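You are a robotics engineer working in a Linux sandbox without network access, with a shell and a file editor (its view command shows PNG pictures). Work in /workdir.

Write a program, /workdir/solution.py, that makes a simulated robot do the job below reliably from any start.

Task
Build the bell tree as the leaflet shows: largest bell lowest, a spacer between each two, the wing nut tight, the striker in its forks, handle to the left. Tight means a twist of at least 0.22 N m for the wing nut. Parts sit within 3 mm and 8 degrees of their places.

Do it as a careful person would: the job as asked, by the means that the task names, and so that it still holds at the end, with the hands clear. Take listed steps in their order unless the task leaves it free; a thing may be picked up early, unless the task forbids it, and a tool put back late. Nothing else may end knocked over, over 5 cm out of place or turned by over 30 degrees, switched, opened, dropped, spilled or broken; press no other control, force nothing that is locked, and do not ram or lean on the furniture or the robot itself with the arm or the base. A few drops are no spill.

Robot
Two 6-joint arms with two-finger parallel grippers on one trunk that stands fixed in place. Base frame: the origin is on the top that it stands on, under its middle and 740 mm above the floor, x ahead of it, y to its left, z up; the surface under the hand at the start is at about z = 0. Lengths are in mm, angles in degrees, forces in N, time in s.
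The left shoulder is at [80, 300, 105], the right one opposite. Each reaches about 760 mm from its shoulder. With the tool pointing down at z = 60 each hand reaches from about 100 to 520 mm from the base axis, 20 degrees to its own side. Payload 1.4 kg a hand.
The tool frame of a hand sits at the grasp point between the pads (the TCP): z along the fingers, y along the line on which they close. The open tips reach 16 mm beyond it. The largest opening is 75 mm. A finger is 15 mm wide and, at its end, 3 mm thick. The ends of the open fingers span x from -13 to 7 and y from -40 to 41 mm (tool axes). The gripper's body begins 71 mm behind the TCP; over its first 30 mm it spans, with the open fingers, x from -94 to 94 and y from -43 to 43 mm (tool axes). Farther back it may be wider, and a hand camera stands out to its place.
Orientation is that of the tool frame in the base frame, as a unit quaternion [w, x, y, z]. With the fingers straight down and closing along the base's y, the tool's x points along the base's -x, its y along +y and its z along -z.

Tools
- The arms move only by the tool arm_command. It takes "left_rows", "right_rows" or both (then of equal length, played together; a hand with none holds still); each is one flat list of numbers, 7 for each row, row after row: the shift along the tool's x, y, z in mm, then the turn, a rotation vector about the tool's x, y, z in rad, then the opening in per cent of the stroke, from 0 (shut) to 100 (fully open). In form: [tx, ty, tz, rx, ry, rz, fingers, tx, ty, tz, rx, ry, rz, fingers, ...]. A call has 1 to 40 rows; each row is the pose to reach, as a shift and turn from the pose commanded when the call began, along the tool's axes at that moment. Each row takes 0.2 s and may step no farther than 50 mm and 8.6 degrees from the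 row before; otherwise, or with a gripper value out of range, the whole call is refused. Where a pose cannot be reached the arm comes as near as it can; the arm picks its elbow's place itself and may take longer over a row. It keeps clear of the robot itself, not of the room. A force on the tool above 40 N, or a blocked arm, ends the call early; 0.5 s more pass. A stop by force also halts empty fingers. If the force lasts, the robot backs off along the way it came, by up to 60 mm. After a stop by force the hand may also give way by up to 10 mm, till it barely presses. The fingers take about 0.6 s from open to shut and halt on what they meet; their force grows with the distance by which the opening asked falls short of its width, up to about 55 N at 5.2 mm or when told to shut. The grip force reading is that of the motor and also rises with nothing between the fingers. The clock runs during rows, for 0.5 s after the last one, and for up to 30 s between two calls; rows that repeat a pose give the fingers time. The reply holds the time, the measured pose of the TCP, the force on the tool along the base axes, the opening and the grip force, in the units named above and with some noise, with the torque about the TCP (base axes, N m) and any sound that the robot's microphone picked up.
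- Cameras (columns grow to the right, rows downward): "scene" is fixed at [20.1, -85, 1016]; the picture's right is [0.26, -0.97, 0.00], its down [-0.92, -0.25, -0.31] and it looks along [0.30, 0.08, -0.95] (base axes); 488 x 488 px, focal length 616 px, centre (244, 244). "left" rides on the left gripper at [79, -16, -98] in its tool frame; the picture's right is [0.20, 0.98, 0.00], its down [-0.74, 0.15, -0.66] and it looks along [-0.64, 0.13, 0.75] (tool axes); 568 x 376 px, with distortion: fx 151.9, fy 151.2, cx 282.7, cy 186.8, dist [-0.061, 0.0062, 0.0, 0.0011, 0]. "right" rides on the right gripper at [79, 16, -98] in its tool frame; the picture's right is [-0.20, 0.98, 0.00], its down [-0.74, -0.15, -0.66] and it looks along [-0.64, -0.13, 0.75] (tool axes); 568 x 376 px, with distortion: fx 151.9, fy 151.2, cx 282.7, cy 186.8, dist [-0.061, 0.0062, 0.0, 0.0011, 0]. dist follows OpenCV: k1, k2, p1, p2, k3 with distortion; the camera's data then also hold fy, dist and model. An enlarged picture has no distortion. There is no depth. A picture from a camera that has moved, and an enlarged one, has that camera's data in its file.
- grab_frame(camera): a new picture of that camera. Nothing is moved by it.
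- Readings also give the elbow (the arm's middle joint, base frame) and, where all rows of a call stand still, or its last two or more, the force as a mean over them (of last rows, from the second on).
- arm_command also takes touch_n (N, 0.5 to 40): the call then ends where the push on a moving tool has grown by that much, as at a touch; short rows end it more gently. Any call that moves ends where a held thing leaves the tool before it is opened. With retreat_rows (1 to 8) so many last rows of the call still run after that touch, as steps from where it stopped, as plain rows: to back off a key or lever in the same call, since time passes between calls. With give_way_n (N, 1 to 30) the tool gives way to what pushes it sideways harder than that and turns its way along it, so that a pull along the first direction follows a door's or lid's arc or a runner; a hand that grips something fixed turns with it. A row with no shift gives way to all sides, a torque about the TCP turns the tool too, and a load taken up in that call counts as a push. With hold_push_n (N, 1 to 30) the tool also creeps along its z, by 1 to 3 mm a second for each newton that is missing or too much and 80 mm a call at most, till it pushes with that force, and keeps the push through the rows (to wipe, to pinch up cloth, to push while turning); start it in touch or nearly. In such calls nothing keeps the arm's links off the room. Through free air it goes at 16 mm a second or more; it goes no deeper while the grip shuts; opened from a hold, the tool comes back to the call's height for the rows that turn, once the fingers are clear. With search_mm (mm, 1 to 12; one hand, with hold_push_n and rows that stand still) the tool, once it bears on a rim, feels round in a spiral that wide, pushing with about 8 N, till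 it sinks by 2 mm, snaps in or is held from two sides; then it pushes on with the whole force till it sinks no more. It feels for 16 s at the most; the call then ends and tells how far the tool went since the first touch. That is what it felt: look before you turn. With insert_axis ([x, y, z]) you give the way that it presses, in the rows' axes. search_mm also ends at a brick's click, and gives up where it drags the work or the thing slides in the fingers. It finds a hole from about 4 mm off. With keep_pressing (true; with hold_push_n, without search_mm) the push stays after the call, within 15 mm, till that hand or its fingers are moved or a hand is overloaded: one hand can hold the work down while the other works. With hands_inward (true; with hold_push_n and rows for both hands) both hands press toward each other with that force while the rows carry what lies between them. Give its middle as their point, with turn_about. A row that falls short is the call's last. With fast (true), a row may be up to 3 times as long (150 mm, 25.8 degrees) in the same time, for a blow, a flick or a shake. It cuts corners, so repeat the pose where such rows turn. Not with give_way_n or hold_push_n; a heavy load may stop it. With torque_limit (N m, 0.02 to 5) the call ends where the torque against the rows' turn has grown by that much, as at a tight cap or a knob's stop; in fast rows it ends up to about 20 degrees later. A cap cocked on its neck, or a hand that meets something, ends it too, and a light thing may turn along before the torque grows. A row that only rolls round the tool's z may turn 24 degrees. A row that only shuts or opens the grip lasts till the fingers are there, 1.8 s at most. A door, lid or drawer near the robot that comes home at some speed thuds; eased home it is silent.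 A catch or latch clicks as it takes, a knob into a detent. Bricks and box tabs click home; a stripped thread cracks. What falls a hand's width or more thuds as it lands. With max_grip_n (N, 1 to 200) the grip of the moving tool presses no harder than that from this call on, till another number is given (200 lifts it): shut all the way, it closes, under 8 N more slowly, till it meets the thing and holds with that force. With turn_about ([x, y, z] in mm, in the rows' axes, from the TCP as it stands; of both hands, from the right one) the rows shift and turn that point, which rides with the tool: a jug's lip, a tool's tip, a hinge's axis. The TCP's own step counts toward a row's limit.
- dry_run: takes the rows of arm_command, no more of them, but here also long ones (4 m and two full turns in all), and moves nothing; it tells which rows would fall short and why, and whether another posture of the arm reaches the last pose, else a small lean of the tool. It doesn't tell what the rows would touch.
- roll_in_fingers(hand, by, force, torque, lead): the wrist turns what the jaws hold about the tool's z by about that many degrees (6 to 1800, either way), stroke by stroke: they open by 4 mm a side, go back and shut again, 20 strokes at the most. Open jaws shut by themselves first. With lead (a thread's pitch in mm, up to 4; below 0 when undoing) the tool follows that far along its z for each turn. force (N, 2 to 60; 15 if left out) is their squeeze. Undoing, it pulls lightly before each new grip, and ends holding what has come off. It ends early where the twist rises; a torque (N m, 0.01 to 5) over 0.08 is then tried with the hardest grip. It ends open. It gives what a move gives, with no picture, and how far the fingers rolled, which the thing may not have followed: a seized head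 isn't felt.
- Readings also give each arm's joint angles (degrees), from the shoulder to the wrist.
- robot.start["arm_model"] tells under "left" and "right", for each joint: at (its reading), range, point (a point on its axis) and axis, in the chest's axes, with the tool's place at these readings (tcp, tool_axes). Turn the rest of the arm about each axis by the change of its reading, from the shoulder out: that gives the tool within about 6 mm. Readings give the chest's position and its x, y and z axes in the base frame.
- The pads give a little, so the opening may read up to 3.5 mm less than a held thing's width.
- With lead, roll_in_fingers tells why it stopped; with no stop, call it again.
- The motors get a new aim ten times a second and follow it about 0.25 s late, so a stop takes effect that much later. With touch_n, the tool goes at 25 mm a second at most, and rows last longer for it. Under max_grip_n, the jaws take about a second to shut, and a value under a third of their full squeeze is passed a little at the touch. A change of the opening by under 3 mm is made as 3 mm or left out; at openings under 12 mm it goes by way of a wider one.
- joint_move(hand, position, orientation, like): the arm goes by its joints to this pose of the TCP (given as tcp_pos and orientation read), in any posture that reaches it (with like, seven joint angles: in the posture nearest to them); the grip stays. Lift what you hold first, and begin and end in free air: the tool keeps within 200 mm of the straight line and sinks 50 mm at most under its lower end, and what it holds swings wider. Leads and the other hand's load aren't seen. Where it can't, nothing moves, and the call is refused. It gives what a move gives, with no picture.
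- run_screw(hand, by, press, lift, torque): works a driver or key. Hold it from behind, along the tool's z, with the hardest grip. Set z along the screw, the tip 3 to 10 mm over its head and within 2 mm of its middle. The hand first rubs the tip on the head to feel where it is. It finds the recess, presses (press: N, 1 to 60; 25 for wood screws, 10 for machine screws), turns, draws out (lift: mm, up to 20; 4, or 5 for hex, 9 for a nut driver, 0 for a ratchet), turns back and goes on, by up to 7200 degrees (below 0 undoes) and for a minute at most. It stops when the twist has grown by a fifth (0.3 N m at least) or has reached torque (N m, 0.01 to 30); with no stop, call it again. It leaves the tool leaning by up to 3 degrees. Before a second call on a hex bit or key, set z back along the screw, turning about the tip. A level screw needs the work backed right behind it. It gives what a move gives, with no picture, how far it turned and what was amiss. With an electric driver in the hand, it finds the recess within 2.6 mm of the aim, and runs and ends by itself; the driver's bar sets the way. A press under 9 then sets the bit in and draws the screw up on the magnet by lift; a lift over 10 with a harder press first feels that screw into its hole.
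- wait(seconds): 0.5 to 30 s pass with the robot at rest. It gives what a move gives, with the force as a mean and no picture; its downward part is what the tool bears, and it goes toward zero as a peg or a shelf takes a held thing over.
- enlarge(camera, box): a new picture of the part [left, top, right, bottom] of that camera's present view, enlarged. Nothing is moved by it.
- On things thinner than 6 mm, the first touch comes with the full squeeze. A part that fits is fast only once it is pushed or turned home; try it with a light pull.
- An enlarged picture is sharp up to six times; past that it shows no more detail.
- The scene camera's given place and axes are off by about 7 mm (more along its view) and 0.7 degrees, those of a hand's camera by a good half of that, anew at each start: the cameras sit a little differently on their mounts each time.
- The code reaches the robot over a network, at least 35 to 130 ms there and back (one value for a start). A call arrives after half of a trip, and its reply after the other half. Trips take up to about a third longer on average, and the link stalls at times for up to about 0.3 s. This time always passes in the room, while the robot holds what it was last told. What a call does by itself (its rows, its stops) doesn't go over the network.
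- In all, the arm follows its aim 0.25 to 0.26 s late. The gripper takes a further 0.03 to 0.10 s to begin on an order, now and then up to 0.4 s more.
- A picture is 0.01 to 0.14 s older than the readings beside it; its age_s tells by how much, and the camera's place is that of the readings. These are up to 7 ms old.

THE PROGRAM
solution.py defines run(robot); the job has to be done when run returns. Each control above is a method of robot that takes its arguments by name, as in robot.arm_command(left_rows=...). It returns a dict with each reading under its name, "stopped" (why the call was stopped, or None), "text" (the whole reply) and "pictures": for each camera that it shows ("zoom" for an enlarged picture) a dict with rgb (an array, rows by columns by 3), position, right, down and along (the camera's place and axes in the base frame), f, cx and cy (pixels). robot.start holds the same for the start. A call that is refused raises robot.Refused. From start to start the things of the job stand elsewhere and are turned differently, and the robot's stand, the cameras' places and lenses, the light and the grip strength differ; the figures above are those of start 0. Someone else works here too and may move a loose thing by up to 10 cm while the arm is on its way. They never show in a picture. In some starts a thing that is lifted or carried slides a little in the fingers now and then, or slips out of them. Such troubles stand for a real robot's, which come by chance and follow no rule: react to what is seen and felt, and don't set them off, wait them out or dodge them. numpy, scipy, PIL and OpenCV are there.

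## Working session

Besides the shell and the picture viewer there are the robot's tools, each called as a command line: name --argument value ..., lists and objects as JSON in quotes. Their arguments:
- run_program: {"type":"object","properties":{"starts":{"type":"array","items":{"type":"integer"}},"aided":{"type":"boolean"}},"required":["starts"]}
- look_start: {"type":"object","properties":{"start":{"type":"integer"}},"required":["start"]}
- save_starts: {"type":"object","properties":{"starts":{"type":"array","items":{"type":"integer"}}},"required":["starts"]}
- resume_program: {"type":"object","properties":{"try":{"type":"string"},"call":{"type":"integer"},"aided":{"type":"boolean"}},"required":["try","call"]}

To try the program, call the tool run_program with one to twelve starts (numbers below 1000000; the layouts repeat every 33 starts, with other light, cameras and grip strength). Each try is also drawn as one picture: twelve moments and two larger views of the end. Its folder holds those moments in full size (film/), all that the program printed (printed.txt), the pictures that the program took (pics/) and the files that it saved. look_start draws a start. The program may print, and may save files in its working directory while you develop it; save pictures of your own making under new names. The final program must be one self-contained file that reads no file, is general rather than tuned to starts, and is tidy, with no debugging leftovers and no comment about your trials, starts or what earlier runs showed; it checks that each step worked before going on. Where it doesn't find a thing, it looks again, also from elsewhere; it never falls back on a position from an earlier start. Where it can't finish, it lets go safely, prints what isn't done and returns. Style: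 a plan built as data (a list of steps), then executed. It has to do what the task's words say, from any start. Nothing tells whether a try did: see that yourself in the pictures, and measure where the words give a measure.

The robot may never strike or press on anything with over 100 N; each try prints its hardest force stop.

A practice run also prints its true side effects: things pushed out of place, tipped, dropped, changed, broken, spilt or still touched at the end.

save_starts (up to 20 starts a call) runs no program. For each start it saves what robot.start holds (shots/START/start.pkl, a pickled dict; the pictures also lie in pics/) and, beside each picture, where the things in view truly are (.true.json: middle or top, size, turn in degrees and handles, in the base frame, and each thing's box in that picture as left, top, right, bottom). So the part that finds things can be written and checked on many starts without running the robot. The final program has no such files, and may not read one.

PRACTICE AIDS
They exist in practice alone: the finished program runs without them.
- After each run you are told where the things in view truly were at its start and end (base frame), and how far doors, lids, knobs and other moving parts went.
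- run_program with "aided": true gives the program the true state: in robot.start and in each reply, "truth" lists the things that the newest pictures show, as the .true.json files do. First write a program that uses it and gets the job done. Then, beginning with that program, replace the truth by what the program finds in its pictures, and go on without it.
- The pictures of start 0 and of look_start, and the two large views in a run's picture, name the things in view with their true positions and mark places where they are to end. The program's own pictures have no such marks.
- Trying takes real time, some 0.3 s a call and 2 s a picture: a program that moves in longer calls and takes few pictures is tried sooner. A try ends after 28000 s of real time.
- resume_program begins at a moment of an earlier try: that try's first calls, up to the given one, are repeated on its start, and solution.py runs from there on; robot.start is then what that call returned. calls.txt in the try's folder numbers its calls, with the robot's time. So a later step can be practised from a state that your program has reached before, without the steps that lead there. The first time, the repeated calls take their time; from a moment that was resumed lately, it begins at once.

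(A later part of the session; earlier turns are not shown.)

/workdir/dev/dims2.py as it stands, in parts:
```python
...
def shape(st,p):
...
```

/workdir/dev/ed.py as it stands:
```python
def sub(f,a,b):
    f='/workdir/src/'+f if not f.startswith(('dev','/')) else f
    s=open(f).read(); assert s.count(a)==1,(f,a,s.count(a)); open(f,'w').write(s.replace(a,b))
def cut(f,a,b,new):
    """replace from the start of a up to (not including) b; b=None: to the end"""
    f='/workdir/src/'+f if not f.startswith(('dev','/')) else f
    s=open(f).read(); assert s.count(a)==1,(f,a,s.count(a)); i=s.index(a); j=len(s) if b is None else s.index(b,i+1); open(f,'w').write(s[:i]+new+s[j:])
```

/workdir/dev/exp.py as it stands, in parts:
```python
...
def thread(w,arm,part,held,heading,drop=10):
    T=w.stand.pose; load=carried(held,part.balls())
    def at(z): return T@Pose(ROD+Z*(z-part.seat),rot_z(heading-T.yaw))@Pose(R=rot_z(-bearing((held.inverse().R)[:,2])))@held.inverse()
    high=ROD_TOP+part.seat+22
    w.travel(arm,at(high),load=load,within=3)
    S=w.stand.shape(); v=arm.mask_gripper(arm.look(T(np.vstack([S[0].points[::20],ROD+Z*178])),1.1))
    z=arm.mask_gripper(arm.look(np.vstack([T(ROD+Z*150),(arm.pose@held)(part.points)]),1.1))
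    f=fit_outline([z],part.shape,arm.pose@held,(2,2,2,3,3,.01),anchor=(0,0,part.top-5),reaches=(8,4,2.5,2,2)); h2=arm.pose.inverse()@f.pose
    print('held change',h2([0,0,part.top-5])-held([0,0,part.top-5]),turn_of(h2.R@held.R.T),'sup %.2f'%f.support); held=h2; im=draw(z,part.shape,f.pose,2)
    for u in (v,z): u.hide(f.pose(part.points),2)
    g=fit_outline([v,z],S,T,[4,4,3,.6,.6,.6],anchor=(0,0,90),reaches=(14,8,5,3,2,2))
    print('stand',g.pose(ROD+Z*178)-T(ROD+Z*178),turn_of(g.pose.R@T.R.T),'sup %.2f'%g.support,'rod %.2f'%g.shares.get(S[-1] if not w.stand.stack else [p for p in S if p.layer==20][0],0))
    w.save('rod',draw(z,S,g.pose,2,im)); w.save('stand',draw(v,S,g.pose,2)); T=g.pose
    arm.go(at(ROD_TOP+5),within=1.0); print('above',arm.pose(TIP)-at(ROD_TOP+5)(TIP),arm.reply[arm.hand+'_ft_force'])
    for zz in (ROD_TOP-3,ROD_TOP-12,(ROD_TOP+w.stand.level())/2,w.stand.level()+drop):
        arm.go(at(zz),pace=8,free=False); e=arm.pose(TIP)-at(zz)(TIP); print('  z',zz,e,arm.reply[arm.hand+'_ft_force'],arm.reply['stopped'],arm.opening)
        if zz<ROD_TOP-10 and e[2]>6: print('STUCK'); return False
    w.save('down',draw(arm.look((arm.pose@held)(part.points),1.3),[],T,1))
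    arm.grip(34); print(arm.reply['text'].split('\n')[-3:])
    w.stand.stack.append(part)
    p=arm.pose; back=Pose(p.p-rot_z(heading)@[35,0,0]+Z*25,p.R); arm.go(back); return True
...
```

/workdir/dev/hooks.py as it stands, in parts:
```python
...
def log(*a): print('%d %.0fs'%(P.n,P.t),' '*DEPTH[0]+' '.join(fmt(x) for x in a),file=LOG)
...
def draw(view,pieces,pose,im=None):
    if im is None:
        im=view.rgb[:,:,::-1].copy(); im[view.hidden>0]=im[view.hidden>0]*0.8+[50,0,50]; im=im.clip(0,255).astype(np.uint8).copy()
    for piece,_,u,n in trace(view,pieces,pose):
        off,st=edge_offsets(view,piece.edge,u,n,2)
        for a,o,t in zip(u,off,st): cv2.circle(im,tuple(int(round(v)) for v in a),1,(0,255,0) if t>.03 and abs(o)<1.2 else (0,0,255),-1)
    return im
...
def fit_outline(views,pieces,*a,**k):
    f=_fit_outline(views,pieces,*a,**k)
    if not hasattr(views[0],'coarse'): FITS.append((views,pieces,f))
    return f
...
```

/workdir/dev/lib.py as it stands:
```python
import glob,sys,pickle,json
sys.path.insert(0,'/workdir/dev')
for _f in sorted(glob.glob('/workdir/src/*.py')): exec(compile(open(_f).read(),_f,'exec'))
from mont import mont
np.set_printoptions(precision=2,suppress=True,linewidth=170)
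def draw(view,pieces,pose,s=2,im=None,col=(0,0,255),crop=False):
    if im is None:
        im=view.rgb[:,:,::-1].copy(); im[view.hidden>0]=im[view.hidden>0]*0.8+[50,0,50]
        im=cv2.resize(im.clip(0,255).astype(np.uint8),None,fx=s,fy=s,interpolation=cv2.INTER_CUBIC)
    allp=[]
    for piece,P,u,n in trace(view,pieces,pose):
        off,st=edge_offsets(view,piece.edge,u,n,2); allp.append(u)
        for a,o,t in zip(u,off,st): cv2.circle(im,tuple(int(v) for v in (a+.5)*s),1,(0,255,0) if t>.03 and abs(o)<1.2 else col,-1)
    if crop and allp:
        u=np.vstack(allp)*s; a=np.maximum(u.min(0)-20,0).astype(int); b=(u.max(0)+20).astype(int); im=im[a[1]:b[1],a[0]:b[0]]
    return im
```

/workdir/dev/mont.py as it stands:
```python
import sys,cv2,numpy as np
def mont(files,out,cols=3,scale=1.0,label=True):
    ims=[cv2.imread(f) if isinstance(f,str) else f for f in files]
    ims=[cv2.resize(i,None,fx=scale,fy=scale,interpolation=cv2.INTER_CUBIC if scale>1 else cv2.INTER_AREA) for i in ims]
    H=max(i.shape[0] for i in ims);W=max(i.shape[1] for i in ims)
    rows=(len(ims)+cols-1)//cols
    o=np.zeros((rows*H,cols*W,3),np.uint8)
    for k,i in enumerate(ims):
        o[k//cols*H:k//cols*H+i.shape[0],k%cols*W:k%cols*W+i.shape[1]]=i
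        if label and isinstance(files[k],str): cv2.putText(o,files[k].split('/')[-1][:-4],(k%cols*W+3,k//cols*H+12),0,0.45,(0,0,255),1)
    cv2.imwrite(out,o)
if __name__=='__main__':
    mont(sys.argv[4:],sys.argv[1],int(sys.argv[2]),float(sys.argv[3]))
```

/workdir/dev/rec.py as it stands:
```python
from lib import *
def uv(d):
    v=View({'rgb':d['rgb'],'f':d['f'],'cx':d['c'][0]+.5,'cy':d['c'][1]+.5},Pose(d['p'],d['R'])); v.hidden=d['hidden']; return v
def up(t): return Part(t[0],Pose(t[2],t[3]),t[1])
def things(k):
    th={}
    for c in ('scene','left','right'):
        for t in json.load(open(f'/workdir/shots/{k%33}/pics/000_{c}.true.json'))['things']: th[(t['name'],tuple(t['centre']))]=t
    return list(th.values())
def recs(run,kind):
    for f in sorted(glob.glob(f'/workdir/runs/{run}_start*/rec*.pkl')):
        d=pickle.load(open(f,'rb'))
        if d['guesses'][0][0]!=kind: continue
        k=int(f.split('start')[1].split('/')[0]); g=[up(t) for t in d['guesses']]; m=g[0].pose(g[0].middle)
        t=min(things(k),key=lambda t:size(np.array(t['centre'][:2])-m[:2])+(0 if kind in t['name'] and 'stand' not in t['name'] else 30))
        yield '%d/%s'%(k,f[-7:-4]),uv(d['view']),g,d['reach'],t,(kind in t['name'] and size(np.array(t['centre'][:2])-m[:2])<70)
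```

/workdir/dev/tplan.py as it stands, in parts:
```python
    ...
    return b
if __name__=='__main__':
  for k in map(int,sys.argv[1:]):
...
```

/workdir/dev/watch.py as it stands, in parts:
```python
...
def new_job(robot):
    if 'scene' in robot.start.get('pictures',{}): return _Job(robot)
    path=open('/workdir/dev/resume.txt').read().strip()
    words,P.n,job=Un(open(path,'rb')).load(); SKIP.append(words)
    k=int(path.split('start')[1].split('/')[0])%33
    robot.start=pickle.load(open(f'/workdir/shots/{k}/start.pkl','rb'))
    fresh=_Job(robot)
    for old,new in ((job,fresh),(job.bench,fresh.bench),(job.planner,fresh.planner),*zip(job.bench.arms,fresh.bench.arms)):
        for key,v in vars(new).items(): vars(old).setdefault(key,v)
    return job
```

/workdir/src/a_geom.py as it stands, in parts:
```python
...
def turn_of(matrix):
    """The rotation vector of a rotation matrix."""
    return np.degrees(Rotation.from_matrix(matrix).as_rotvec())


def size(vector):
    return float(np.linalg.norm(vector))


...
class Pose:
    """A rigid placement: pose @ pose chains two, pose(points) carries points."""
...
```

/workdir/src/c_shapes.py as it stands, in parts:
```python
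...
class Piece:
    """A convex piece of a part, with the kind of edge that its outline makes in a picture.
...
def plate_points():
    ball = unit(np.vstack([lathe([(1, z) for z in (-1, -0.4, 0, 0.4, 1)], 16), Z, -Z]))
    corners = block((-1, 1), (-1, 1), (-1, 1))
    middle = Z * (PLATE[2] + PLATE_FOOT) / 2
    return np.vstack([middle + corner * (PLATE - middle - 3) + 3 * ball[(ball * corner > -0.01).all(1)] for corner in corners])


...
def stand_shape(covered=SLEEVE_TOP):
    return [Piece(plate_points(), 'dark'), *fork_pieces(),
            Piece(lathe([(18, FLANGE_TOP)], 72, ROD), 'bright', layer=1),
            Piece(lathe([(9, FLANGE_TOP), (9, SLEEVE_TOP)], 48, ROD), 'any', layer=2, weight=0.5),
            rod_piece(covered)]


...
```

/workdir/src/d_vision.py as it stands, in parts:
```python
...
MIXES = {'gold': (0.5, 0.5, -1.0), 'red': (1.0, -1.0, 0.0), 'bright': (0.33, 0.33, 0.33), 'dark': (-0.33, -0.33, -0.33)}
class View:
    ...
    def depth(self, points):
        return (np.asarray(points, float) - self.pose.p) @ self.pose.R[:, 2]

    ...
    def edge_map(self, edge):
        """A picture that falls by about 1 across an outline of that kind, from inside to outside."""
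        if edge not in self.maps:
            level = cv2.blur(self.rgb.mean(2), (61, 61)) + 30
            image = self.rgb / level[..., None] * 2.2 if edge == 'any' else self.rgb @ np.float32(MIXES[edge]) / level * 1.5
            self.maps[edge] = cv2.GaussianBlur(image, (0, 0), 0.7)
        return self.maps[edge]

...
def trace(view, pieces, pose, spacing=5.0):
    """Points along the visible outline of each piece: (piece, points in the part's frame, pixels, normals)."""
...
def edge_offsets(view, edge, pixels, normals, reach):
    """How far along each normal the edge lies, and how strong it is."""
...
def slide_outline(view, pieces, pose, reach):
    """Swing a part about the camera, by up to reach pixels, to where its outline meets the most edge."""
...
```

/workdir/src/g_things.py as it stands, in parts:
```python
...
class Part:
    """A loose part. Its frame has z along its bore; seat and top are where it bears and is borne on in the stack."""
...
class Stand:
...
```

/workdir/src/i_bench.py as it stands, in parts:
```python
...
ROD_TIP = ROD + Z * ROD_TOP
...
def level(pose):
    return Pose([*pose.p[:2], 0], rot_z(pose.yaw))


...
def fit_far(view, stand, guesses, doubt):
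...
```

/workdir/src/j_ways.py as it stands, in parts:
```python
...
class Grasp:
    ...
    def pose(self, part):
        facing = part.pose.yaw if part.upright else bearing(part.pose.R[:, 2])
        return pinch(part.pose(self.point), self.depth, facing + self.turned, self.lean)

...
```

```bash
cd /workdir && cat > dev/tfar.py <<'P'
import sys; sys.path.insert(0,'/workdir/dev')
from rec import *
import time
def load(f):
    d=pickle.load(open(f,'rb')); st=Stand(Pose()); st.stack=[Part(k,Pose(),w) for k,w in d['stack']]
    return uv(d['view']),st,[Pose(*g) for g in d['guesses']],d['doubt'],Pose(*d['out']),d['support']
if __name__=='__main__':
  for run in sys.argv[1:]:
    for f in sorted(glob.glob(f'/workdir/runs/{run}/far*.pkl')):
        v,st,g,doubt,out,sup=load(f); t=time.process_time(); fit=fit_far(v,st,g,doubt)
        rod=[s for p,s in fit.shares.items() if p.layer==20]
        print(f[14:].replace('start',''),doubt,'%.2f -> %.2f/%d'%(sup,fit.support,fit.count),'rod %.2f'%(rod+[0])[0],'moved %.1f %.1f'%(size(fit.pose(ROD_TIP)-out(ROD_TIP)),size(turn_of(fit.pose.R@out.R.T))),'from guess',fit.pose(20*Z)-g[0](20*Z),turn_of(fit.pose.R@g[0].R.T),'%.1fs'%(time.process_time()-t))
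P
python3 dev/tfar.py '037*' | cut -c1-150
```

```text
037_0/far0014.pkl 20 0.66 -> 0.66/159 rod 0.56 moved 0.0 0.0 from guess [-18.68  13.25  17.22] [-0.43 -1.77  5.09] 0.5s
037_0/far0018.pkl 20 0.79 -> 0.79/193 rod 0.82 moved 0.0 0.0 from guess [-6.98 -8.03  5.93] [ -1.16  -0.65 177.48] 0.4s
037_0/far0023.pkl 20 0.61 -> 0.61/128 rod 0.47 moved 0.0 0.0 from guess [6.63 1.91 3.54] [0.58 1.48 0.45] 0.2s
037_0/far0024.pkl 60 0.67 -> 0.67/103 rod 0.58 moved 0.0 0.0 from guess [ 6.34 -0.4   4.58] [0.05 1.49 0.38] 0.2s
037_0/far0026.pkl 20 0.97 -> 0.97/226 rod 0.98 moved 0.0 0.0 from guess [-2.06  8.12 -0.49] [ 0.75 -2.17 -0.47] 0.2s
037_0/far0028.pkl 20 0.95 -> 0.95/202 rod 0.96 moved 0.0 0.0 from guess [ 0.91 -4.36 -2.89] [-2.66  1.16 -1.11] 0.2s
037_0/far0030.pkl 20 0.97 -> 0.97/199 rod 0.91 moved 0.0 0.0 from guess [ 3.39 -1.58  1.05] [ 0.11 -0.37  0.12] 0.1s
037_0/far0032.pkl 20 0.94 -> 0.94/238 rod 0.93 moved 0.0 0.0 from guess [-4.6  13.17 -0.53] [1.53 0.44 0.53] 0.2s
037_0/far0036.pkl 20 0.81 -> 0.81/164 rod 0.92 moved 0.0 0.0 from guess [-1.9  -8.64  5.98] [-2.69 -1.53  1.97] 0.1s
037_0/far0038.pkl 20 0.89 -> 0.89/219 rod 0.89 moved 0.0 0.0 from guess [-0.39 -1.44  3.34] [-1.4   0.48 -0.11] 0.1s
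037_0/far0040.pkl 20 0.92 -> 0.92/197 rod 0.94 moved 0.0 0.0 from guess [ 0.68 -0.42  1.19] [-0.14  0.19  0.13] 0.1s
037_0/far0042.pkl 20 0.81 -> 0.81/190 rod 0.96 moved 0.0 0.0 from guess [-2.52 -0.7  -1.64] [-0.26 -1.    0.19] 0.2s
037_0/far0044.pkl 20 0.91 -> 0.91/222 rod 0.96 moved 0.0 0.0 from guess [-0.06  0.78 -4.12] [-0.26  0.8   0.11] 0.1s
037_13/far0014.pkl 20 0.96 -> 0.96/245 rod 0.93 moved 0.0 0.0 from guess [-7.63 14.27 10.26] [  -0.34   -3.11 -173.8 ] 0.4s
037_13/far0018.pkl 20 0.85 -> 0.85/192 rod 0.96 moved 0.0 0.0 from guess [ 0.44 10.    3.94] [ 2.02 -2.84  1.27] 0.1s
037_13/far0020.pkl 20 0.95 -> 0.95/214 rod 0.89 moved 0.0 0.0 from guess [5.   0.61 0.36] [-2.08  0.35  0.5 ] 0.1s
037_13/far0022.pkl 20 0.83 -> 0.83/186 rod 0.98 moved 0.0 0.0 from guess [-4.31 -2.83  1.55] [0.47 0.63 0.92] 0.2s
037_13/far0024.pkl 20 0.91 -> 0.91/207 rod 0.92 moved 0.0 0.0 from guess [2.52 1.85 0.08] [-0.22 -0.37 -0.25] 0.2s
037_13/far0026.pkl 20 0.76 -> 0.76/197 rod 0.98 moved 0.0 0.0 from guess [-1.84  3.66 -1.69] [0.18 2.05 0.16] 0.1s
037_13/far0030.pkl 20 0.95 -> 0.95/204 rod 0.98 moved 0.0 0.0 from guess [-4.55 -5.73  5.26] [-2.03  0.91  1.88] 0.1s
037_13/far0032.pkl 20 0.98 -> 0.98/239 rod 1.00 moved 0.0 0.0 from guess [ 0.48 -0.25  1.63] [-0.31 -0.56  0.16] 0.1s
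037_13/far0034.pkl 20 0.95 -> 0.95/218 rod 0.93 moved 0.0 0.0 from guess [ 0.96  1.25 -1.99] [-0.11  0.02  0.17] 0.1s
037_13/far0036.pkl 20 0.92 -> 0.92/202 rod 0.93 moved 0.0 0.0 from guess [ 0.77 -0.88  0.8 ] [-0.45 -0.23  0.2 ] 0.1s
037_13/far0038.pkl 20 0.95 -> 0.95/281 rod 0.90 moved 0.0 0.0 from guess [-0.53  0.36 -0.79] [-0.16  0.13  0.1 ] 0.1s
037_20/far0014.pkl 20 0.94 -> 0.94/220 rod 0.85 moved 0.0 0.0 from guess [-1.82  1.15 -1.48] [-0.82  0.48  4.85] 0.4s
037_20/far0018.pkl 20 0.90 -> 0.90/240 rod 0.93 moved 0.0 0.0 from guess [3.34 9.52 9.82] [-0.37 -2.46  2.03] 0.1s
037_20/far0020.pkl 20 0.84 -> 0.84/201 rod 0.97 moved 0.0 0.0 from guess [-0.68 -3.03  1.79] [ 1.14  0.82 -0.14] 0.1s
037_20/far0022.pkl 20 0.81 -> 0.81/171 rod 0.91 moved 0.0 0.0 from guess [ 0.71  4.38 -3.4 ] [-0.47  0.89  0.01] 0.1s
037_20/far0024.pkl 20 0.83 -> 0.83/173 rod 0.87 moved 0.0 0.0 from guess [ 2.59  0.46 -2.56] [ 0.4  -0.8  -0.35] 0.1s
037_20/far0026.pkl 20 0.82 -> 0.82/199 rod 0.97 moved 0.0 0.0 from guess [ 2.73  2.35 -1.39] [ 0.91 -1.33  0.44] 0.1s
037_20/far0030.pkl 20 0.95 -> 0.95/207 rod 0.94 moved 0.0 0.0 from guess [-3.6  -1.07 -0.23] [-0.54  0.76 -1.48] 0.1s
037_20/far0032.pkl 20 0.97 -> 0.97/225 rod 0.95 moved 0.0 0.0 from guess [ 0.09  2.31 -0.51] [ 0.09 -0.03  0.31] 0.1s
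037_20/far0034.pkl 20 0.81 -> 0.81/187 rod 0.98 moved 0.0 0.0 from guess [2.06 0.71 3.63] [-0.66  0.03  0.02] 0.1s
037_20/far0036.pkl 20 0.88 -> 0.88/222 rod 0.93 moved 0.0 0.0 from guess [ 0.36  1.28 -0.19] [-0.32 -0.85  0.22] 0.1s
037_20/far0038.pkl 20 0.95 -> 0.95/239 rod 0.95 moved 0.0 0.0 from guess [ 1.    0.28 -0.62] [ 0.17  0.11 -0.05] 0.1s
037_26/far0014.pkl 20 0.89 -> 0.89/211 rod 0.95 moved 0.0 0.0 from guess [  9.41 -13.73 -12.24] [-0.15 -0.46  3.02] 0.4s
037_26/far0017.pkl 20 0.92 -> 0.92/235 rod 0.96 moved 0.0 0.0 from guess [12.1   2.86  1.11] [-0.75 -0.92  0.12] 0.1s
037_26/far0019.pkl 20 0.95 -> 0.95/245 rod 0.85 moved 0.0 0.0 from guess [ 1.08 -2.68 -1.  ] [-0.6   0.18  0.03] 0.1s
037_26/far0021.pkl 20 0.97 -> 0.97/221 rod 0.95 moved 0.0 0.0 from guess [ 3.87  7.57 -1.46] [1.79 0.04 0.09] 0.1s
037_26/far0023.pkl 20 0.94 -> 0.94/220 rod 0.93 moved 0.0 0.0 from guess [0.74 1.09 0.23] [ 0.25 -0.47 -0.2 ] 0.2s
037_26/far0025.pkl 20 0.70 -> 0.70/161 rod 0.49 moved 0.0 0.0 from guess [-0.53  4.83  3.42] [ 0.7   1.08 -0.61] 0.2s
037_26/far0029.pkl 20 0.94 -> 0.94/218 rod 0.87 moved 0.0 0.0 from guess [-1.09  3.4   1.24] [-0.75 -1.46  2.48] 0.1s
037_26/far0031.pkl 20 0.96 -> 0.96/221 rod 0.95 moved 0.0 0.0 from guess [ 0.72 -1.33  3.37] [ 0.37 -0.64 -0.34] 0.1s
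037_26/far0033.pkl 20 0.91 -> 0.91/234 rod 0.83 moved 0.0 0.0 from guess [-1.07 -0.07  1.37] [-0.13  0.69 -0.2 ] 0.2s
037_26/far0035.pkl 20 0.96 -> 0.96/205 rod 0.91 moved 0.0 0.0 from guess [ 0.3  -0.44  1.8 ] [-0.04 -0.11 -0.26] 0.2s
037_26/far0037.pkl 20 0.90 -> 0.90/221 rod 0.81 moved 0.0 0.0 from guess [-3.12  0.18 -1.38] [-0.04  0.85  0.33] 0.2s
037_31/far0017.pkl 20 0.92 -> 0.92/206 rod 0.93 moved 0.0 0.0 from guess [ 20.26   1.09 -21.93] [  -5.61   -2.32 -175.97] 0.6s
037_31/far0021.pkl 20 0.94 -> 0.94/223 rod 0.98 moved 0.0 0.0 from guess [ 0.85 -5.4  18.97] [-4.06 -0.5  -0.82] 0.1s
037_31/far0023.pkl 20 0.98 -> 0.98/200 rod 0.94 moved 0.0 0.0 from guess [ 1.83 -1.33  2.32] [ 0.16 -0.43 -0.14] 0.1s
037_31/far0025.pkl 20 0.91 -> 0.91/214 rod 0.97 moved 0.0 0.0 from guess [-1.45 -1.2   1.2 ] [-0.31 -0.33 -0.34] 0.2s
037_31/far0027.pkl 20 0.57 -> 0.57/151 rod 0.36 moved 0.0 0.0 from guess [ 2.1  16.15  6.93] [ 1.44  1.98 -0.98] 0.2s
037_31/far0028.pkl 60 0.57 -> 0.57/116 rod 0.33 moved 0.0 0.0 from guess [ 3.43 17.43  7.85] [ 1.56  1.97 -0.82] 0.2s
037_31/far0030.pkl 20 0.87 -> 0.87/220 rod 0.95 moved 0.0 0.0 from guess [-0.8  -1.79 -4.45] [  -0.74   -0.45 -173.57] 0.4s
037_31/far0032.pkl 20 0.91 -> 0.91/229 rod 0.97 moved 0.0 0.0 from guess [-1.26 -0.88 -0.21] [-0.14 -0.15 -0.15] 0.1s
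037_31/far0036.pkl 20 0.92 -> 0.92/211 rod 0.80 moved 0.0 0.0 from guess [ -7.2   -8.46 -11.38] [-1.3   4.68  1.78] 0.1s
037_31/far0038.pkl 20 0.85 -> 0.85/181 rod 0.79 moved 0.0 0.0 from guess [ 2.49  1.92 -2.47] [ 0.41 -0.62 -0.29] 0.1s
037_31/far0040.pkl 20 0.91 -> 0.91/234 rod 0.97 moved 0.0 0.0 from guess [-1.65  2.52  0.42] [ 0.65  0.39 -0.2 ] 0.1s
037_31/far0042.pkl 20 0.90 -> 0.90/193 rod 0.94 moved 0.0 0.0 from guess [ 1.01 -0.69  0.94] [ 0.08 -0.2  -0.19] 0.1s
037_31/far0044.pkl 20 0.81 -> 0.81/175 rod 0.96 moved 0.0 0.0 from guess [-2.3   1.72  1.09] [ 0.21  0.77 -0.19] 0.1s
037_5/far0014.pkl 20 0.89 -> 0.89/217 rod 0.92 moved 0.0 0.0 from guess [ 0.63  5.31 -1.96] [-1.7   1.34  2.23] 0.4s
037_5/far0017.pkl 20 0.91 -> 0.91/235 rod 0.90 moved 0.0 0.0 from guess [ 2.79  3.23 -2.44] [-1.25  1.8  -0.07] 0.1s
037_5/far0019.pkl 20 0.86 -> 0.86/191 rod 0.85 moved 0.0 0.0 from guess [-0.21 -4.38 -0.61] [-0.79  0.37 -0.55] 0.1s
037_5/far0021.pkl 20 0.93 -> 0.93/206 rod 0.86 moved 0.0 0.0 from guess [3.24 3.71 4.13] [ 0.38 -0.45  0.22] 0.2s
037_5/far0023.pkl 20 0.61 -> 0.61/134 rod 0.13 moved 0.0 0.0 from guess [0.91 3.58 5.14] [ 0.78  0.82 -0.51] 0.1s
037_5/far0024.pkl 60 0.66 -> 0.66/111 rod 0.39 moved 0.0 0.0 from guess [2.15 5.19 5.51] [ 0.67  1.65 -0.95] 0.1s
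037_5/far0026.pkl 20 0.91 -> 0.91/205 rod 0.96 moved 0.0 0.0 from guess [ 5.22 11.41  2.09] [ 0.39 -0.07  3.05] 0.4s
037_5/far0028.pkl 20 0.89 -> 0.89/200 rod 0.77 moved 0.0 0.0 from guess [-1.66 -1.3   1.73] [-0.19  0.   -0.12] 0.1s
037_5/far0032.pkl 20 0.92 -> 0.92/208 rod 0.89 moved 0.0 0.0 from guess [-0.8   8.07 -0.77] [ 2.13  0.02 -1.95] 0.1s
037_5/far0034.pkl 20 0.98 -> 0.98/237 rod 0.97 moved 0.0 0.0 from guess [ 0.43 -0.95 -0.32] [-0.07  0.14 -0.37] 0.1s
037_5/far0036.pkl 20 0.95 -> 0.95/213 rod 0.89 moved 0.0 0.0 from guess [-1.93  0.83 -0.09] [ 0.1  -0.15  0.11] 0.1s
037_5/far0038.pkl 20 0.97 -> 0.97/210 rod 0.96 moved 0.0 0.0 from guess [ 0.16 -0.66  0.77] [ 0.08 -0.   -0.19] 0.2s
037_5/far0040.pkl 20 0.95 -> 0.95/227 rod 0.92 moved 0.0 0.0 from guess [-3.14 -1.65 -1.25] [-0.09  0.68  0.3 ] 0.2s
```

```bash
cd /workdir && cat > /tmp/t3.py <<'P'
import sys; sys.path.insert(0,'/workdir/dev')
from tfar import *
fs=sys.argv[1:]
for i,f in enumerate(fs):
    k,n=f.split('/')
    v,st,g,doubt,out,sup=load(f'/workdir/runs/037_start{k}/far{int(n):04d}.pkl'); fit=fit_far(v,st,g,doubt)
    cv2.imwrite(f'/tmp/f{i}.png',draw(v,st.shape(),fit.pose,s=2)[::-1,::-1])
P
python3 /tmp/t3.py 0/14 0/23 26/25 31/27 5/23 13/26; python3 dev/mont.py /tmp/m.png 2 0.8 /tmp/f[0-5].png
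```

```text
(no output)
```

View /tmp/m.png

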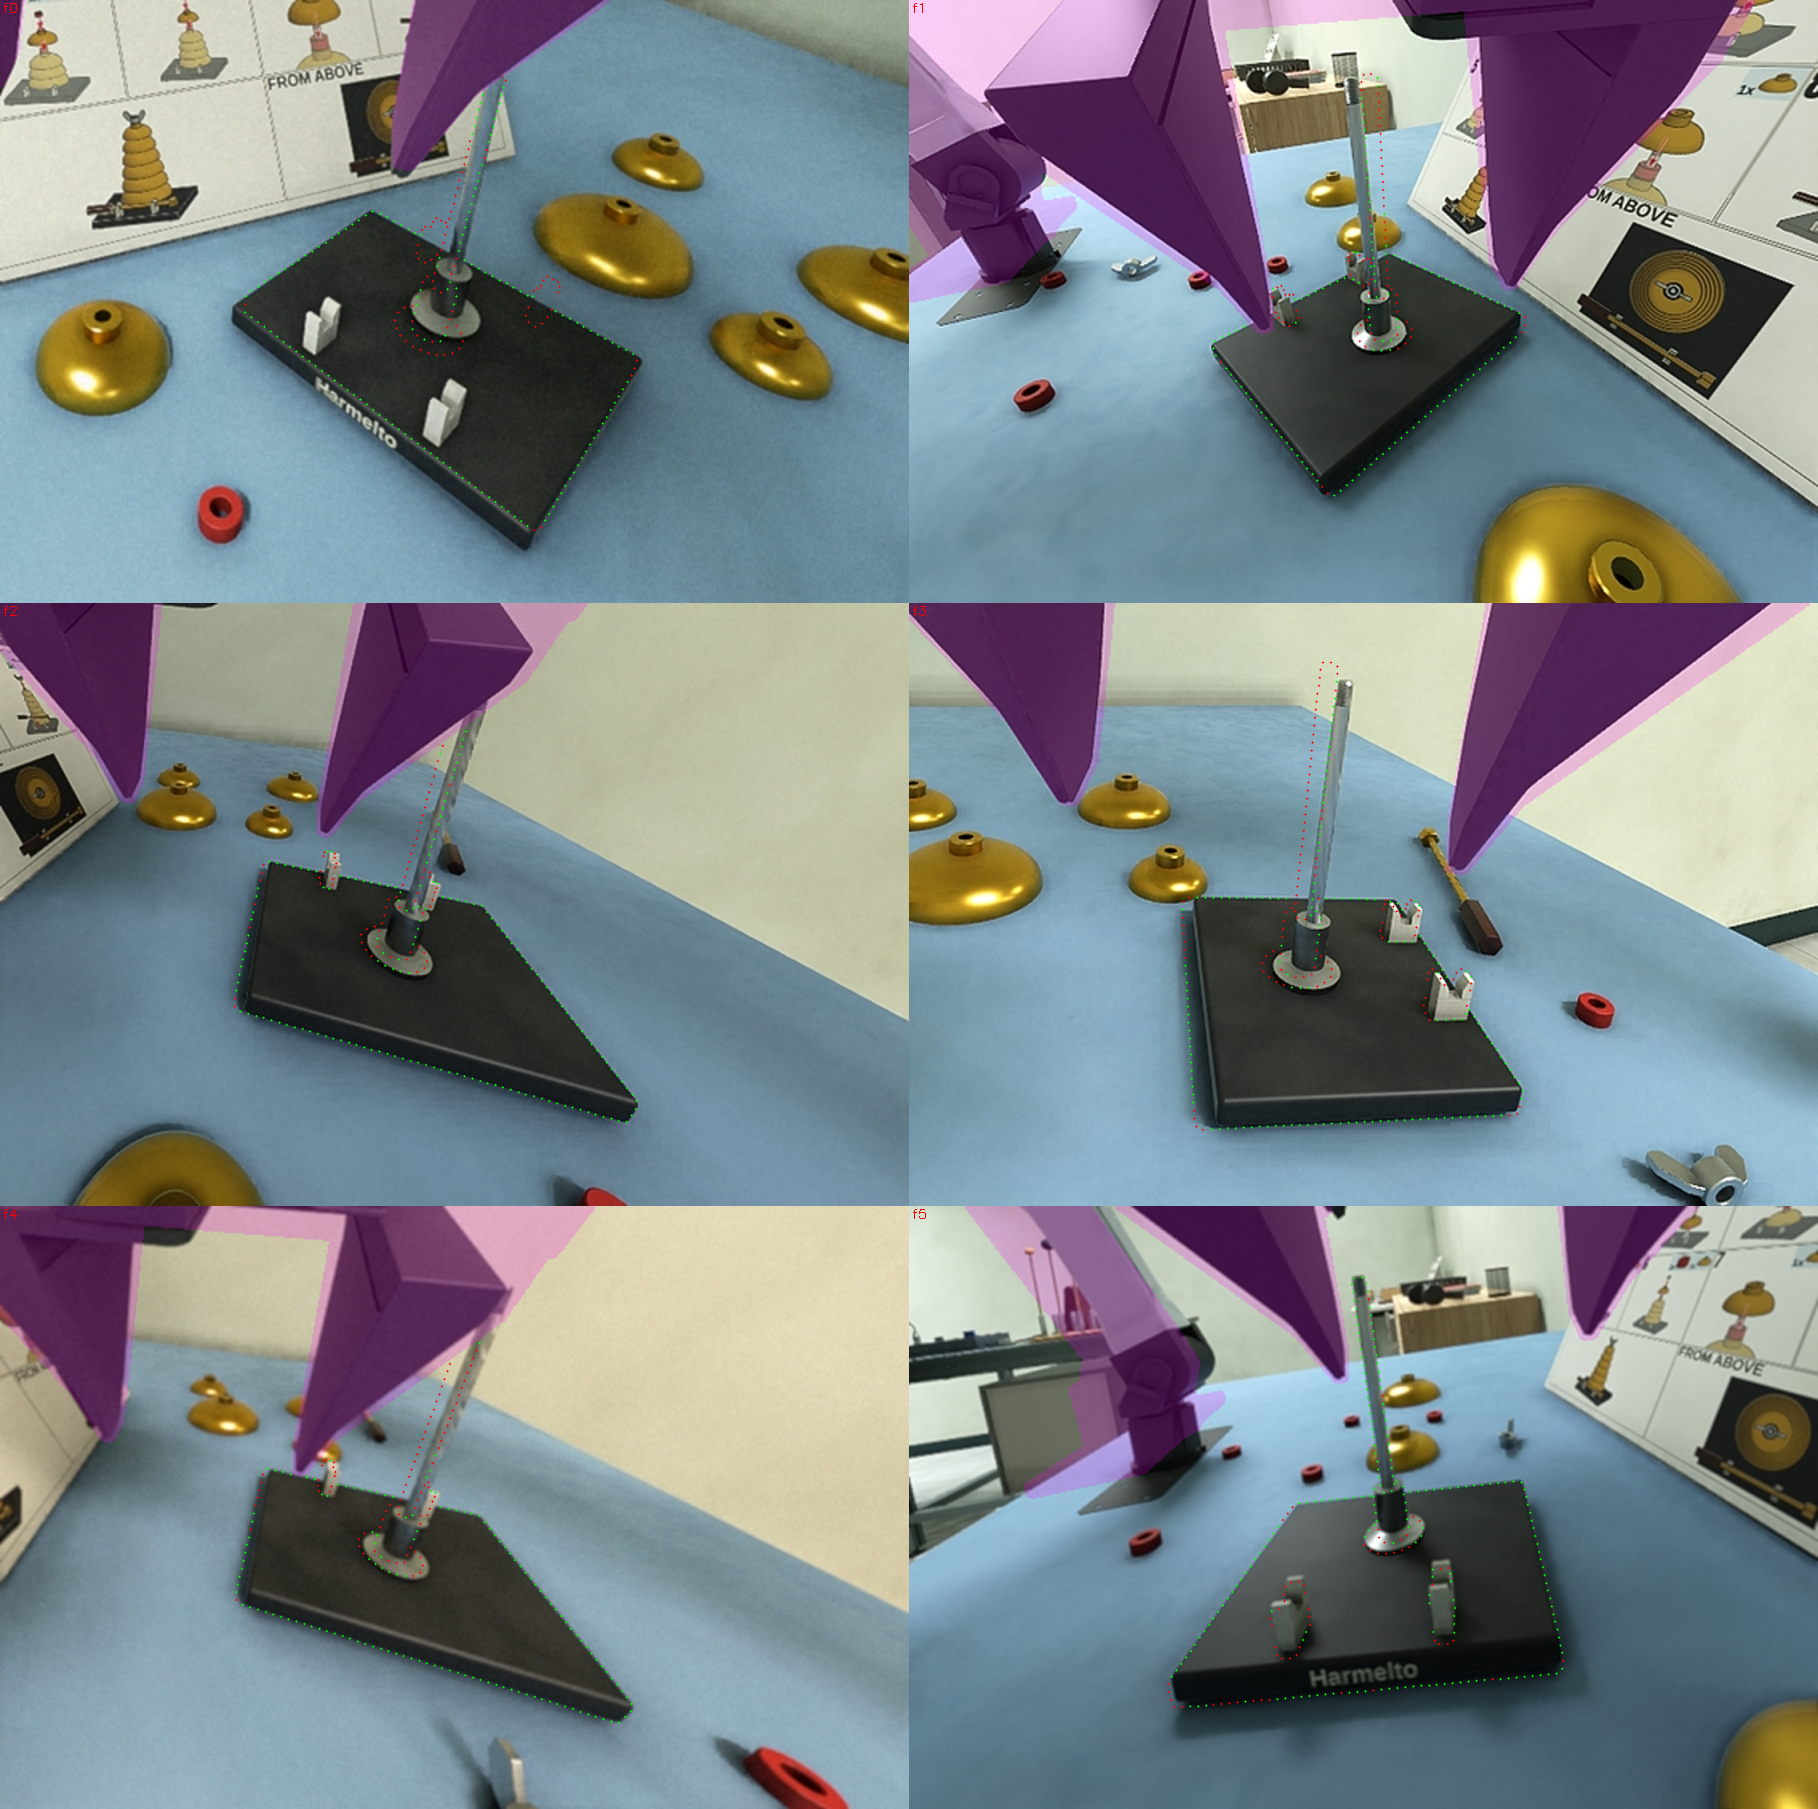

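```bash
cd /workdir && cp -r src /tmp/src_bak1 && python3 - <<'P'
import sys; sys.path.insert(0,'dev')
from ed import *
sub('d_vision.py',"""            level = cv2.blur(self.rgb.mean(2), (61, 61)) + 30
            image = self.rgb / level[..., None] * 2.2 if edge == 'any' else self.rgb @ np.float32(MIXES[edge]) / level * 1.5
""","""            relative = self.rgb / (cv2.blur(self.rgb.mean(2), (61, 61)) + 30)[..., None]
            if edge == 'black':
                image = np.log(relative + 0.08) @ np.float32([0.5, 0, -1])
            else:
                image = relative * 2.2 if edge == 'any' else relative @ np.float32(MIXES[edge]) * 1.5
""")
sub('c_shapes.py',"Piece(plate_points(), 'dark')","Piece(plate_points(), 'black')")
P
python3 dev/tfar.py '037*' | cut -c1-75 | awk '{print}' | paste - - | column -t | cut -c1-170; cat dev/tnear.py
```

```text
from rec import *
def nears(runs,felt=True):
    for run in runs:
        for f in sorted(glob.glob(f'/workdir/runs/{run}_start*/near*.pkl')):
            d=pickle.load(open(f,'rb'))
            if felt!=('felt' in d): continue
            st=Stand(Pose(*d['stand'])); st.stack=[Part(k,Pose(),w) for k,w in d['stack']]
            yield f.split('start')[1].replace('/near',':')[:-4],[uv(v) for v in d['views']],st,d
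if __name__=='__main__':
    E=[]; ims=[]
    for name,views,st,d in nears(sys.argv[1].split(',')):
        f=fit_near(views,st); e=rot_z(-d['heading'])@(d['felt']-f.pose(ROD_TIP)); E.append(e)
        print('%-8s %-11s %s%d'%(name,d['part'],d['hand'][0],d['lean']),e[:2].round(1),'%.2f'%f.support,turn_of(f.pose.R@st.pose.R.T).round(1),(f.pose(ROD_TIP)-st.pose(ROD_TIP)).round(1))
        if name in sys.argv[2:]: ims+=[draw(v,st.shape(),f.pose,1.5) for v in views]
    print('mean',np.mean(E,0),'sd',np.std(E,0))
    if ims: cv2.imwrite('/tmp/m.png',np.vstack([np.hstack(ims[i:i+2]) for i in range(0,len(ims),2)]))bash: column: command not found
```

```bash
cd /workdir && python3 dev/tfar.py '037*' | sed 's/from guess.*//; s/.pkl//; s/037_//; s/far0//' | paste - -
```

```text
0/014 20 0.66 -> 0.66/160 rod 0.58 moved 1.1 0.1 	0/018 20 0.79 -> 0.79/193 rod 0.82 moved 0.5 0.0 
0/023 20 0.61 -> 0.75/147 rod 0.95 moved 11.3 3.4 	0/024 60 0.67 -> 0.87/127 rod 0.98 moved 10.8 2.5 
0/026 20 0.97 -> 0.97/226 rod 0.98 moved 0.6 0.2 	0/028 20 0.95 -> 0.87/186 rod 0.94 moved 1.6 0.3 
0/030 20 0.97 -> 0.88/181 rod 0.94 moved 5.9 1.5 	0/032 20 0.94 -> 0.93/235 rod 0.91 moved 0.6 0.0 
0/036 20 0.81 -> 0.91/183 rod 0.90 moved 3.5 0.6 	0/038 20 0.89 -> 0.93/227 rod 0.93 moved 1.2 0.2 
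0/040 20 0.92 -> 0.93/198 rod 0.94 moved 1.2 0.1 	0/042 20 0.81 -> 0.95/219 rod 0.96 moved 6.6 1.4 
0/044 20 0.91 -> 0.94/229 rod 0.96 moved 0.9 0.2 	13/014 20 0.96 -> 0.96/244 rod 0.93 moved 1.6 0.1 
13/018 20 0.85 -> 0.87/195 rod 1.00 moved 3.5 0.8 	13/020 20 0.95 -> 0.93/210 rod 0.93 moved 1.6 0.3 
13/022 20 0.83 -> 0.88/192 rod 0.95 moved 10.5 2.1 	13/024 20 0.91 -> 0.90/203 rod 0.90 moved 2.3 0.3 
13/026 20 0.76 -> 0.79/201 rod 0.95 moved 2.0 0.4 	13/030 20 0.95 -> 0.93/199 rod 0.92 moved 1.5 0.0 
13/032 20 0.98 -> 0.97/233 rod 0.97 moved 1.1 0.2 	13/034 20 0.95 -> 0.94/216 rod 0.95 moved 1.3 0.2 
13/036 20 0.92 -> 0.93/204 rod 0.95 moved 1.1 0.1 	13/038 20 0.95 -> 0.95/280 rod 0.88 moved 1.5 0.1 
20/014 20 0.94 -> 0.92/216 rod 0.83 moved 1.6 0.2 	20/018 20 0.90 -> 0.88/235 rod 0.93 moved 0.8 0.2 
20/020 20 0.84 -> 0.83/197 rod 0.95 moved 2.8 0.4 	20/022 20 0.81 -> 0.90/190 rod 0.94 moved 0.4 0.3 
20/024 20 0.83 -> 0.86/178 rod 0.89 moved 1.1 0.1 	20/026 20 0.82 -> 0.83/199 rod 0.95 moved 1.6 0.5 
20/030 20 0.95 -> 0.95/207 rod 0.94 moved 1.3 0.1 	20/032 20 0.97 -> 0.95/220 rod 0.88 moved 1.3 0.1 
20/034 20 0.81 -> 0.84/193 rod 0.95 moved 1.5 0.1 	20/036 20 0.88 -> 0.86/213 rod 0.93 moved 1.6 0.3 
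20/038 20 0.95 -> 0.94/238 rod 0.94 moved 1.3 0.3 	26/014 20 0.89 -> 0.89/207 rod 0.97 moved 1.2 0.2 
26/017 20 0.92 -> 0.93/235 rod 0.94 moved 1.2 0.3 	26/019 20 0.95 -> 0.95/246 rod 0.88 moved 0.9 0.2 
26/021 20 0.97 -> 0.96/219 rod 0.93 moved 1.1 0.2 	26/023 20 0.94 -> 0.93/215 rod 1.00 moved 3.0 0.9 
26/025 20 0.70 -> 0.97/225 rod 0.98 moved 8.0 1.1 	26/029 20 0.94 -> 0.94/216 rod 0.87 moved 1.6 0.4 
26/031 20 0.96 -> 0.96/218 rod 0.93 moved 1.4 0.2 	26/033 20 0.91 -> 0.91/235 rod 0.84 moved 1.5 0.2 
26/035 20 0.96 -> 0.95/203 rod 0.89 moved 1.5 0.2 	26/037 20 0.90 -> 0.91/221 rod 0.89 moved 2.0 0.3 
31/017 20 0.92 -> 0.87/191 rod 0.87 moved 3.7 0.1 	31/021 20 0.94 -> 0.93/218 rod 0.98 moved 0.7 0.1 
31/023 20 0.98 -> 0.97/199 rod 0.94 moved 0.7 0.1 	31/025 20 0.91 -> 0.90/210 rod 0.97 moved 0.7 0.1 
31/027 20 0.57 -> 0.92/233 rod 0.95 moved 18.4 2.6 	31/028 60 0.57 -> 0.93/182 rod 0.98 moved 21.1 2.7 
31/030 20 0.87 -> 0.88/220 rod 0.94 moved 0.7 0.1 	31/032 20 0.91 -> 0.90/226 rod 0.95 moved 0.6 0.1 
31/036 20 0.92 -> 0.86/198 rod 0.76 moved 1.9 0.1 	31/038 20 0.85 -> 0.81/172 rod 0.76 moved 2.7 0.2 
31/040 20 0.91 -> 0.88/223 rod 0.94 moved 2.2 0.3 	31/042 20 0.90 -> 0.87/184 rod 0.86 moved 2.4 0.4 
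31/044 20 0.81 -> 0.73/152 rod 0.90 moved 7.4 1.5 	5/014 20 0.89 -> 0.88/212 rod 0.92 moved 2.3 0.4 
5/017 20 0.91 -> 0.89/230 rod 0.88 moved 1.7 0.4 	5/019 20 0.86 -> 0.87/195 rod 0.86 moved 2.5 0.4 
5/021 20 0.93 -> 0.93/201 rod 0.87 moved 2.2 0.3 	5/023 20 0.61 -> 0.93/208 rod 0.90 moved 8.4 1.0 
5/024 60 0.66 -> 0.94/160 rod 0.92 moved 12.3 1.9 	5/026 20 0.91 -> 0.94/211 rod 0.96 moved 2.4 0.2 
5/028 20 0.89 -> 0.88/199 rod 0.76 moved 1.9 0.5 	5/032 20 0.92 -> 0.93/212 rod 0.86 moved 2.2 0.4 
5/034 20 0.98 -> 0.99/238 rod 0.98 moved 0.5 0.1 	5/036 20 0.95 -> 0.96/215 rod 0.91 moved 0.6 0.0 
5/038 20 0.97 -> 0.96/206 rod 0.95 moved 0.7 0.1 	5/040 20 0.95 -> 0.96/228 rod 0.93 moved 0.9 0.1 
```

```bash
cd /workdir && cat > /tmp/t4.py <<'P'
import sys; sys.path.insert(0,'/workdir/dev')
from tfar import *
import lib
data=[(f[19:].replace('start','').replace('far0','')[:-4],)+load(f) for f in sorted(glob.glob('/workdir/runs/037*/far*.pkl'))]
def merit(fit):
    g={}
    for p,s in fit.shares.items(): g.setdefault((p.layer,p.weight),[]).append(s)
    return np.mean([np.mean(v) for v in g.values()])
def resid(v,shape,pose):
    r=[]
    for piece,_,u,n in trace(v,shape[1:],pose):
        off,st=edge_offsets(v,piece.edge,u,n,2); r+=list(np.minimum(np.abs(off),1.5)[st>.03])
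    return np.mean(r)
def variant(v,st,guesses,doubt,first,last,reaches,again):
    shape=st.shape(); fits=[]; slack=[doubt]*3+[min(doubt/6,5)]*3
    A=[Piece(shape[0].points,first)]+shape[1:]; B=[Piece(shape[0].points,last)]+shape[1:]
    for guess in guesses:
        pose = slide_outline(v, A[:1], guess, doubt * v.f / max(v.depth(guess.p), 100))
        pose = fit_outline([v], [p for p in A if p.layer < 3], pose, slack, anchor=(0, 0, 20), reaches=(12, 8, 6, 4, 3)).pose
        pose=fit_outline([v], A, pose, slack, anchor=(0, 0, 20), reaches=(6, 4, 3)).pose
        fits.append(fit_outline([v], B, pose, slack, anchor=(0, 0, 20), reaches=reaches))
        if again:
            pose=fit_outline([v], A[1:], fits[-1].pose, slack, anchor=(0, 0, 20), reaches=(8,5,3)).pose
            fits.append(fit_outline([v], B, pose, slack, anchor=(0, 0, 20), reaches=(3,)+reaches))
    return max(fits,key=merit)
MIXES['bk']=(0.6,0,-1.2); MIXES['bk2']=(1.5,0,-1.5)
for first,last,reaches,again in [('dark','dark',(2,2),0),('black','black',(2,2),0),('black','dark',(2,2,2),0),('black','dark',(2,2,2),1),('bk','bk',(2,2),0),('bk2','bk2',(2,2),0),('bk2','bk',(2,2),0),('black','bk',(2,2),0),('black','bk',(2,2),1),('bk2','bk',(2,2),1)]:
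    out=[]
    for name,v,st,g,doubt,o,sup in data:
        f=variant(v,st,g,doubt,first,last,reaches,again); out.append((f.support,merit(f),resid(v,st.shape(),f.pose)))
    out=np.array(out); print(first,last,again,out.mean(0).round(3).tolist(),[(d[0],round(o[1],2)) for d,o in zip(data,out.tolist()) if o[1]<.72],flush=True)
P
python3 /tmp/t4.py
```

```text
dark dark 0 [0.877, 0.821, 0.494] [('tart0/014', 0.46), ('tart0/023', 0.47), ('tart0/024', 0.56), ('tart0/042', 0.67), ('tart13/018', 0.71), ('tart13/022', 0.71), ('tart13/026', 0.67), ('tart20/026', 0.71), ('tart26/025', 0.47), ('tart31/027', 0.44), ('tart31/028', 0.43), ('tart5/023', 0.4), ('tart5/024', 0.42)]
black black 0 [0.903, 0.856, 0.48] [('tart0/014', 0.46), ('tart0/023', 0.66), ('tart13/026', 0.7), ('tart20/026', 0.69), ('tart31/044', 0.7)]
black dark 0 [0.899, 0.86, 0.45] [('tart0/014', 0.46), ('tart13/026', 0.66), ('tart20/026', 0.7)]
black dark 1 [0.903, 0.881, 0.418] [('tart0/014', 0.51)]
bk bk 0 [0.889, 0.836, 0.478] [('tart0/014', 0.45), ('tart0/023', 0.6), ('tart0/024', 0.55), ('tart0/042', 0.67), ('tart13/022', 0.69), ('tart13/026', 0.68), ('tart20/026', 0.7), ('tart26/025', 0.47), ('tart31/028', 0.44), ('tart5/024', 0.42)]
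bk2 bk2 0 [0.919, 0.886, 0.412] [('tart0/042', 0.68), ('tart13/026', 0.68)]
bk2 bk 0 [0.905, 0.877, 0.424] [('tart0/042', 0.68), ('tart13/026', 0.65), ('tart20/026', 0.71)]
black bk 0 [0.903, 0.862, 0.453] [('tart0/014', 0.46), ('tart0/023', 0.71), ('tart13/026', 0.66), ('tart20/020', 0.72), ('tart31/044', 0.72)]
black bk 1 [0.908, 0.884, 0.421] [('tart0/014', 0.56)]
bk2 bk 1 [0.911, 0.889, 0.411] []
```

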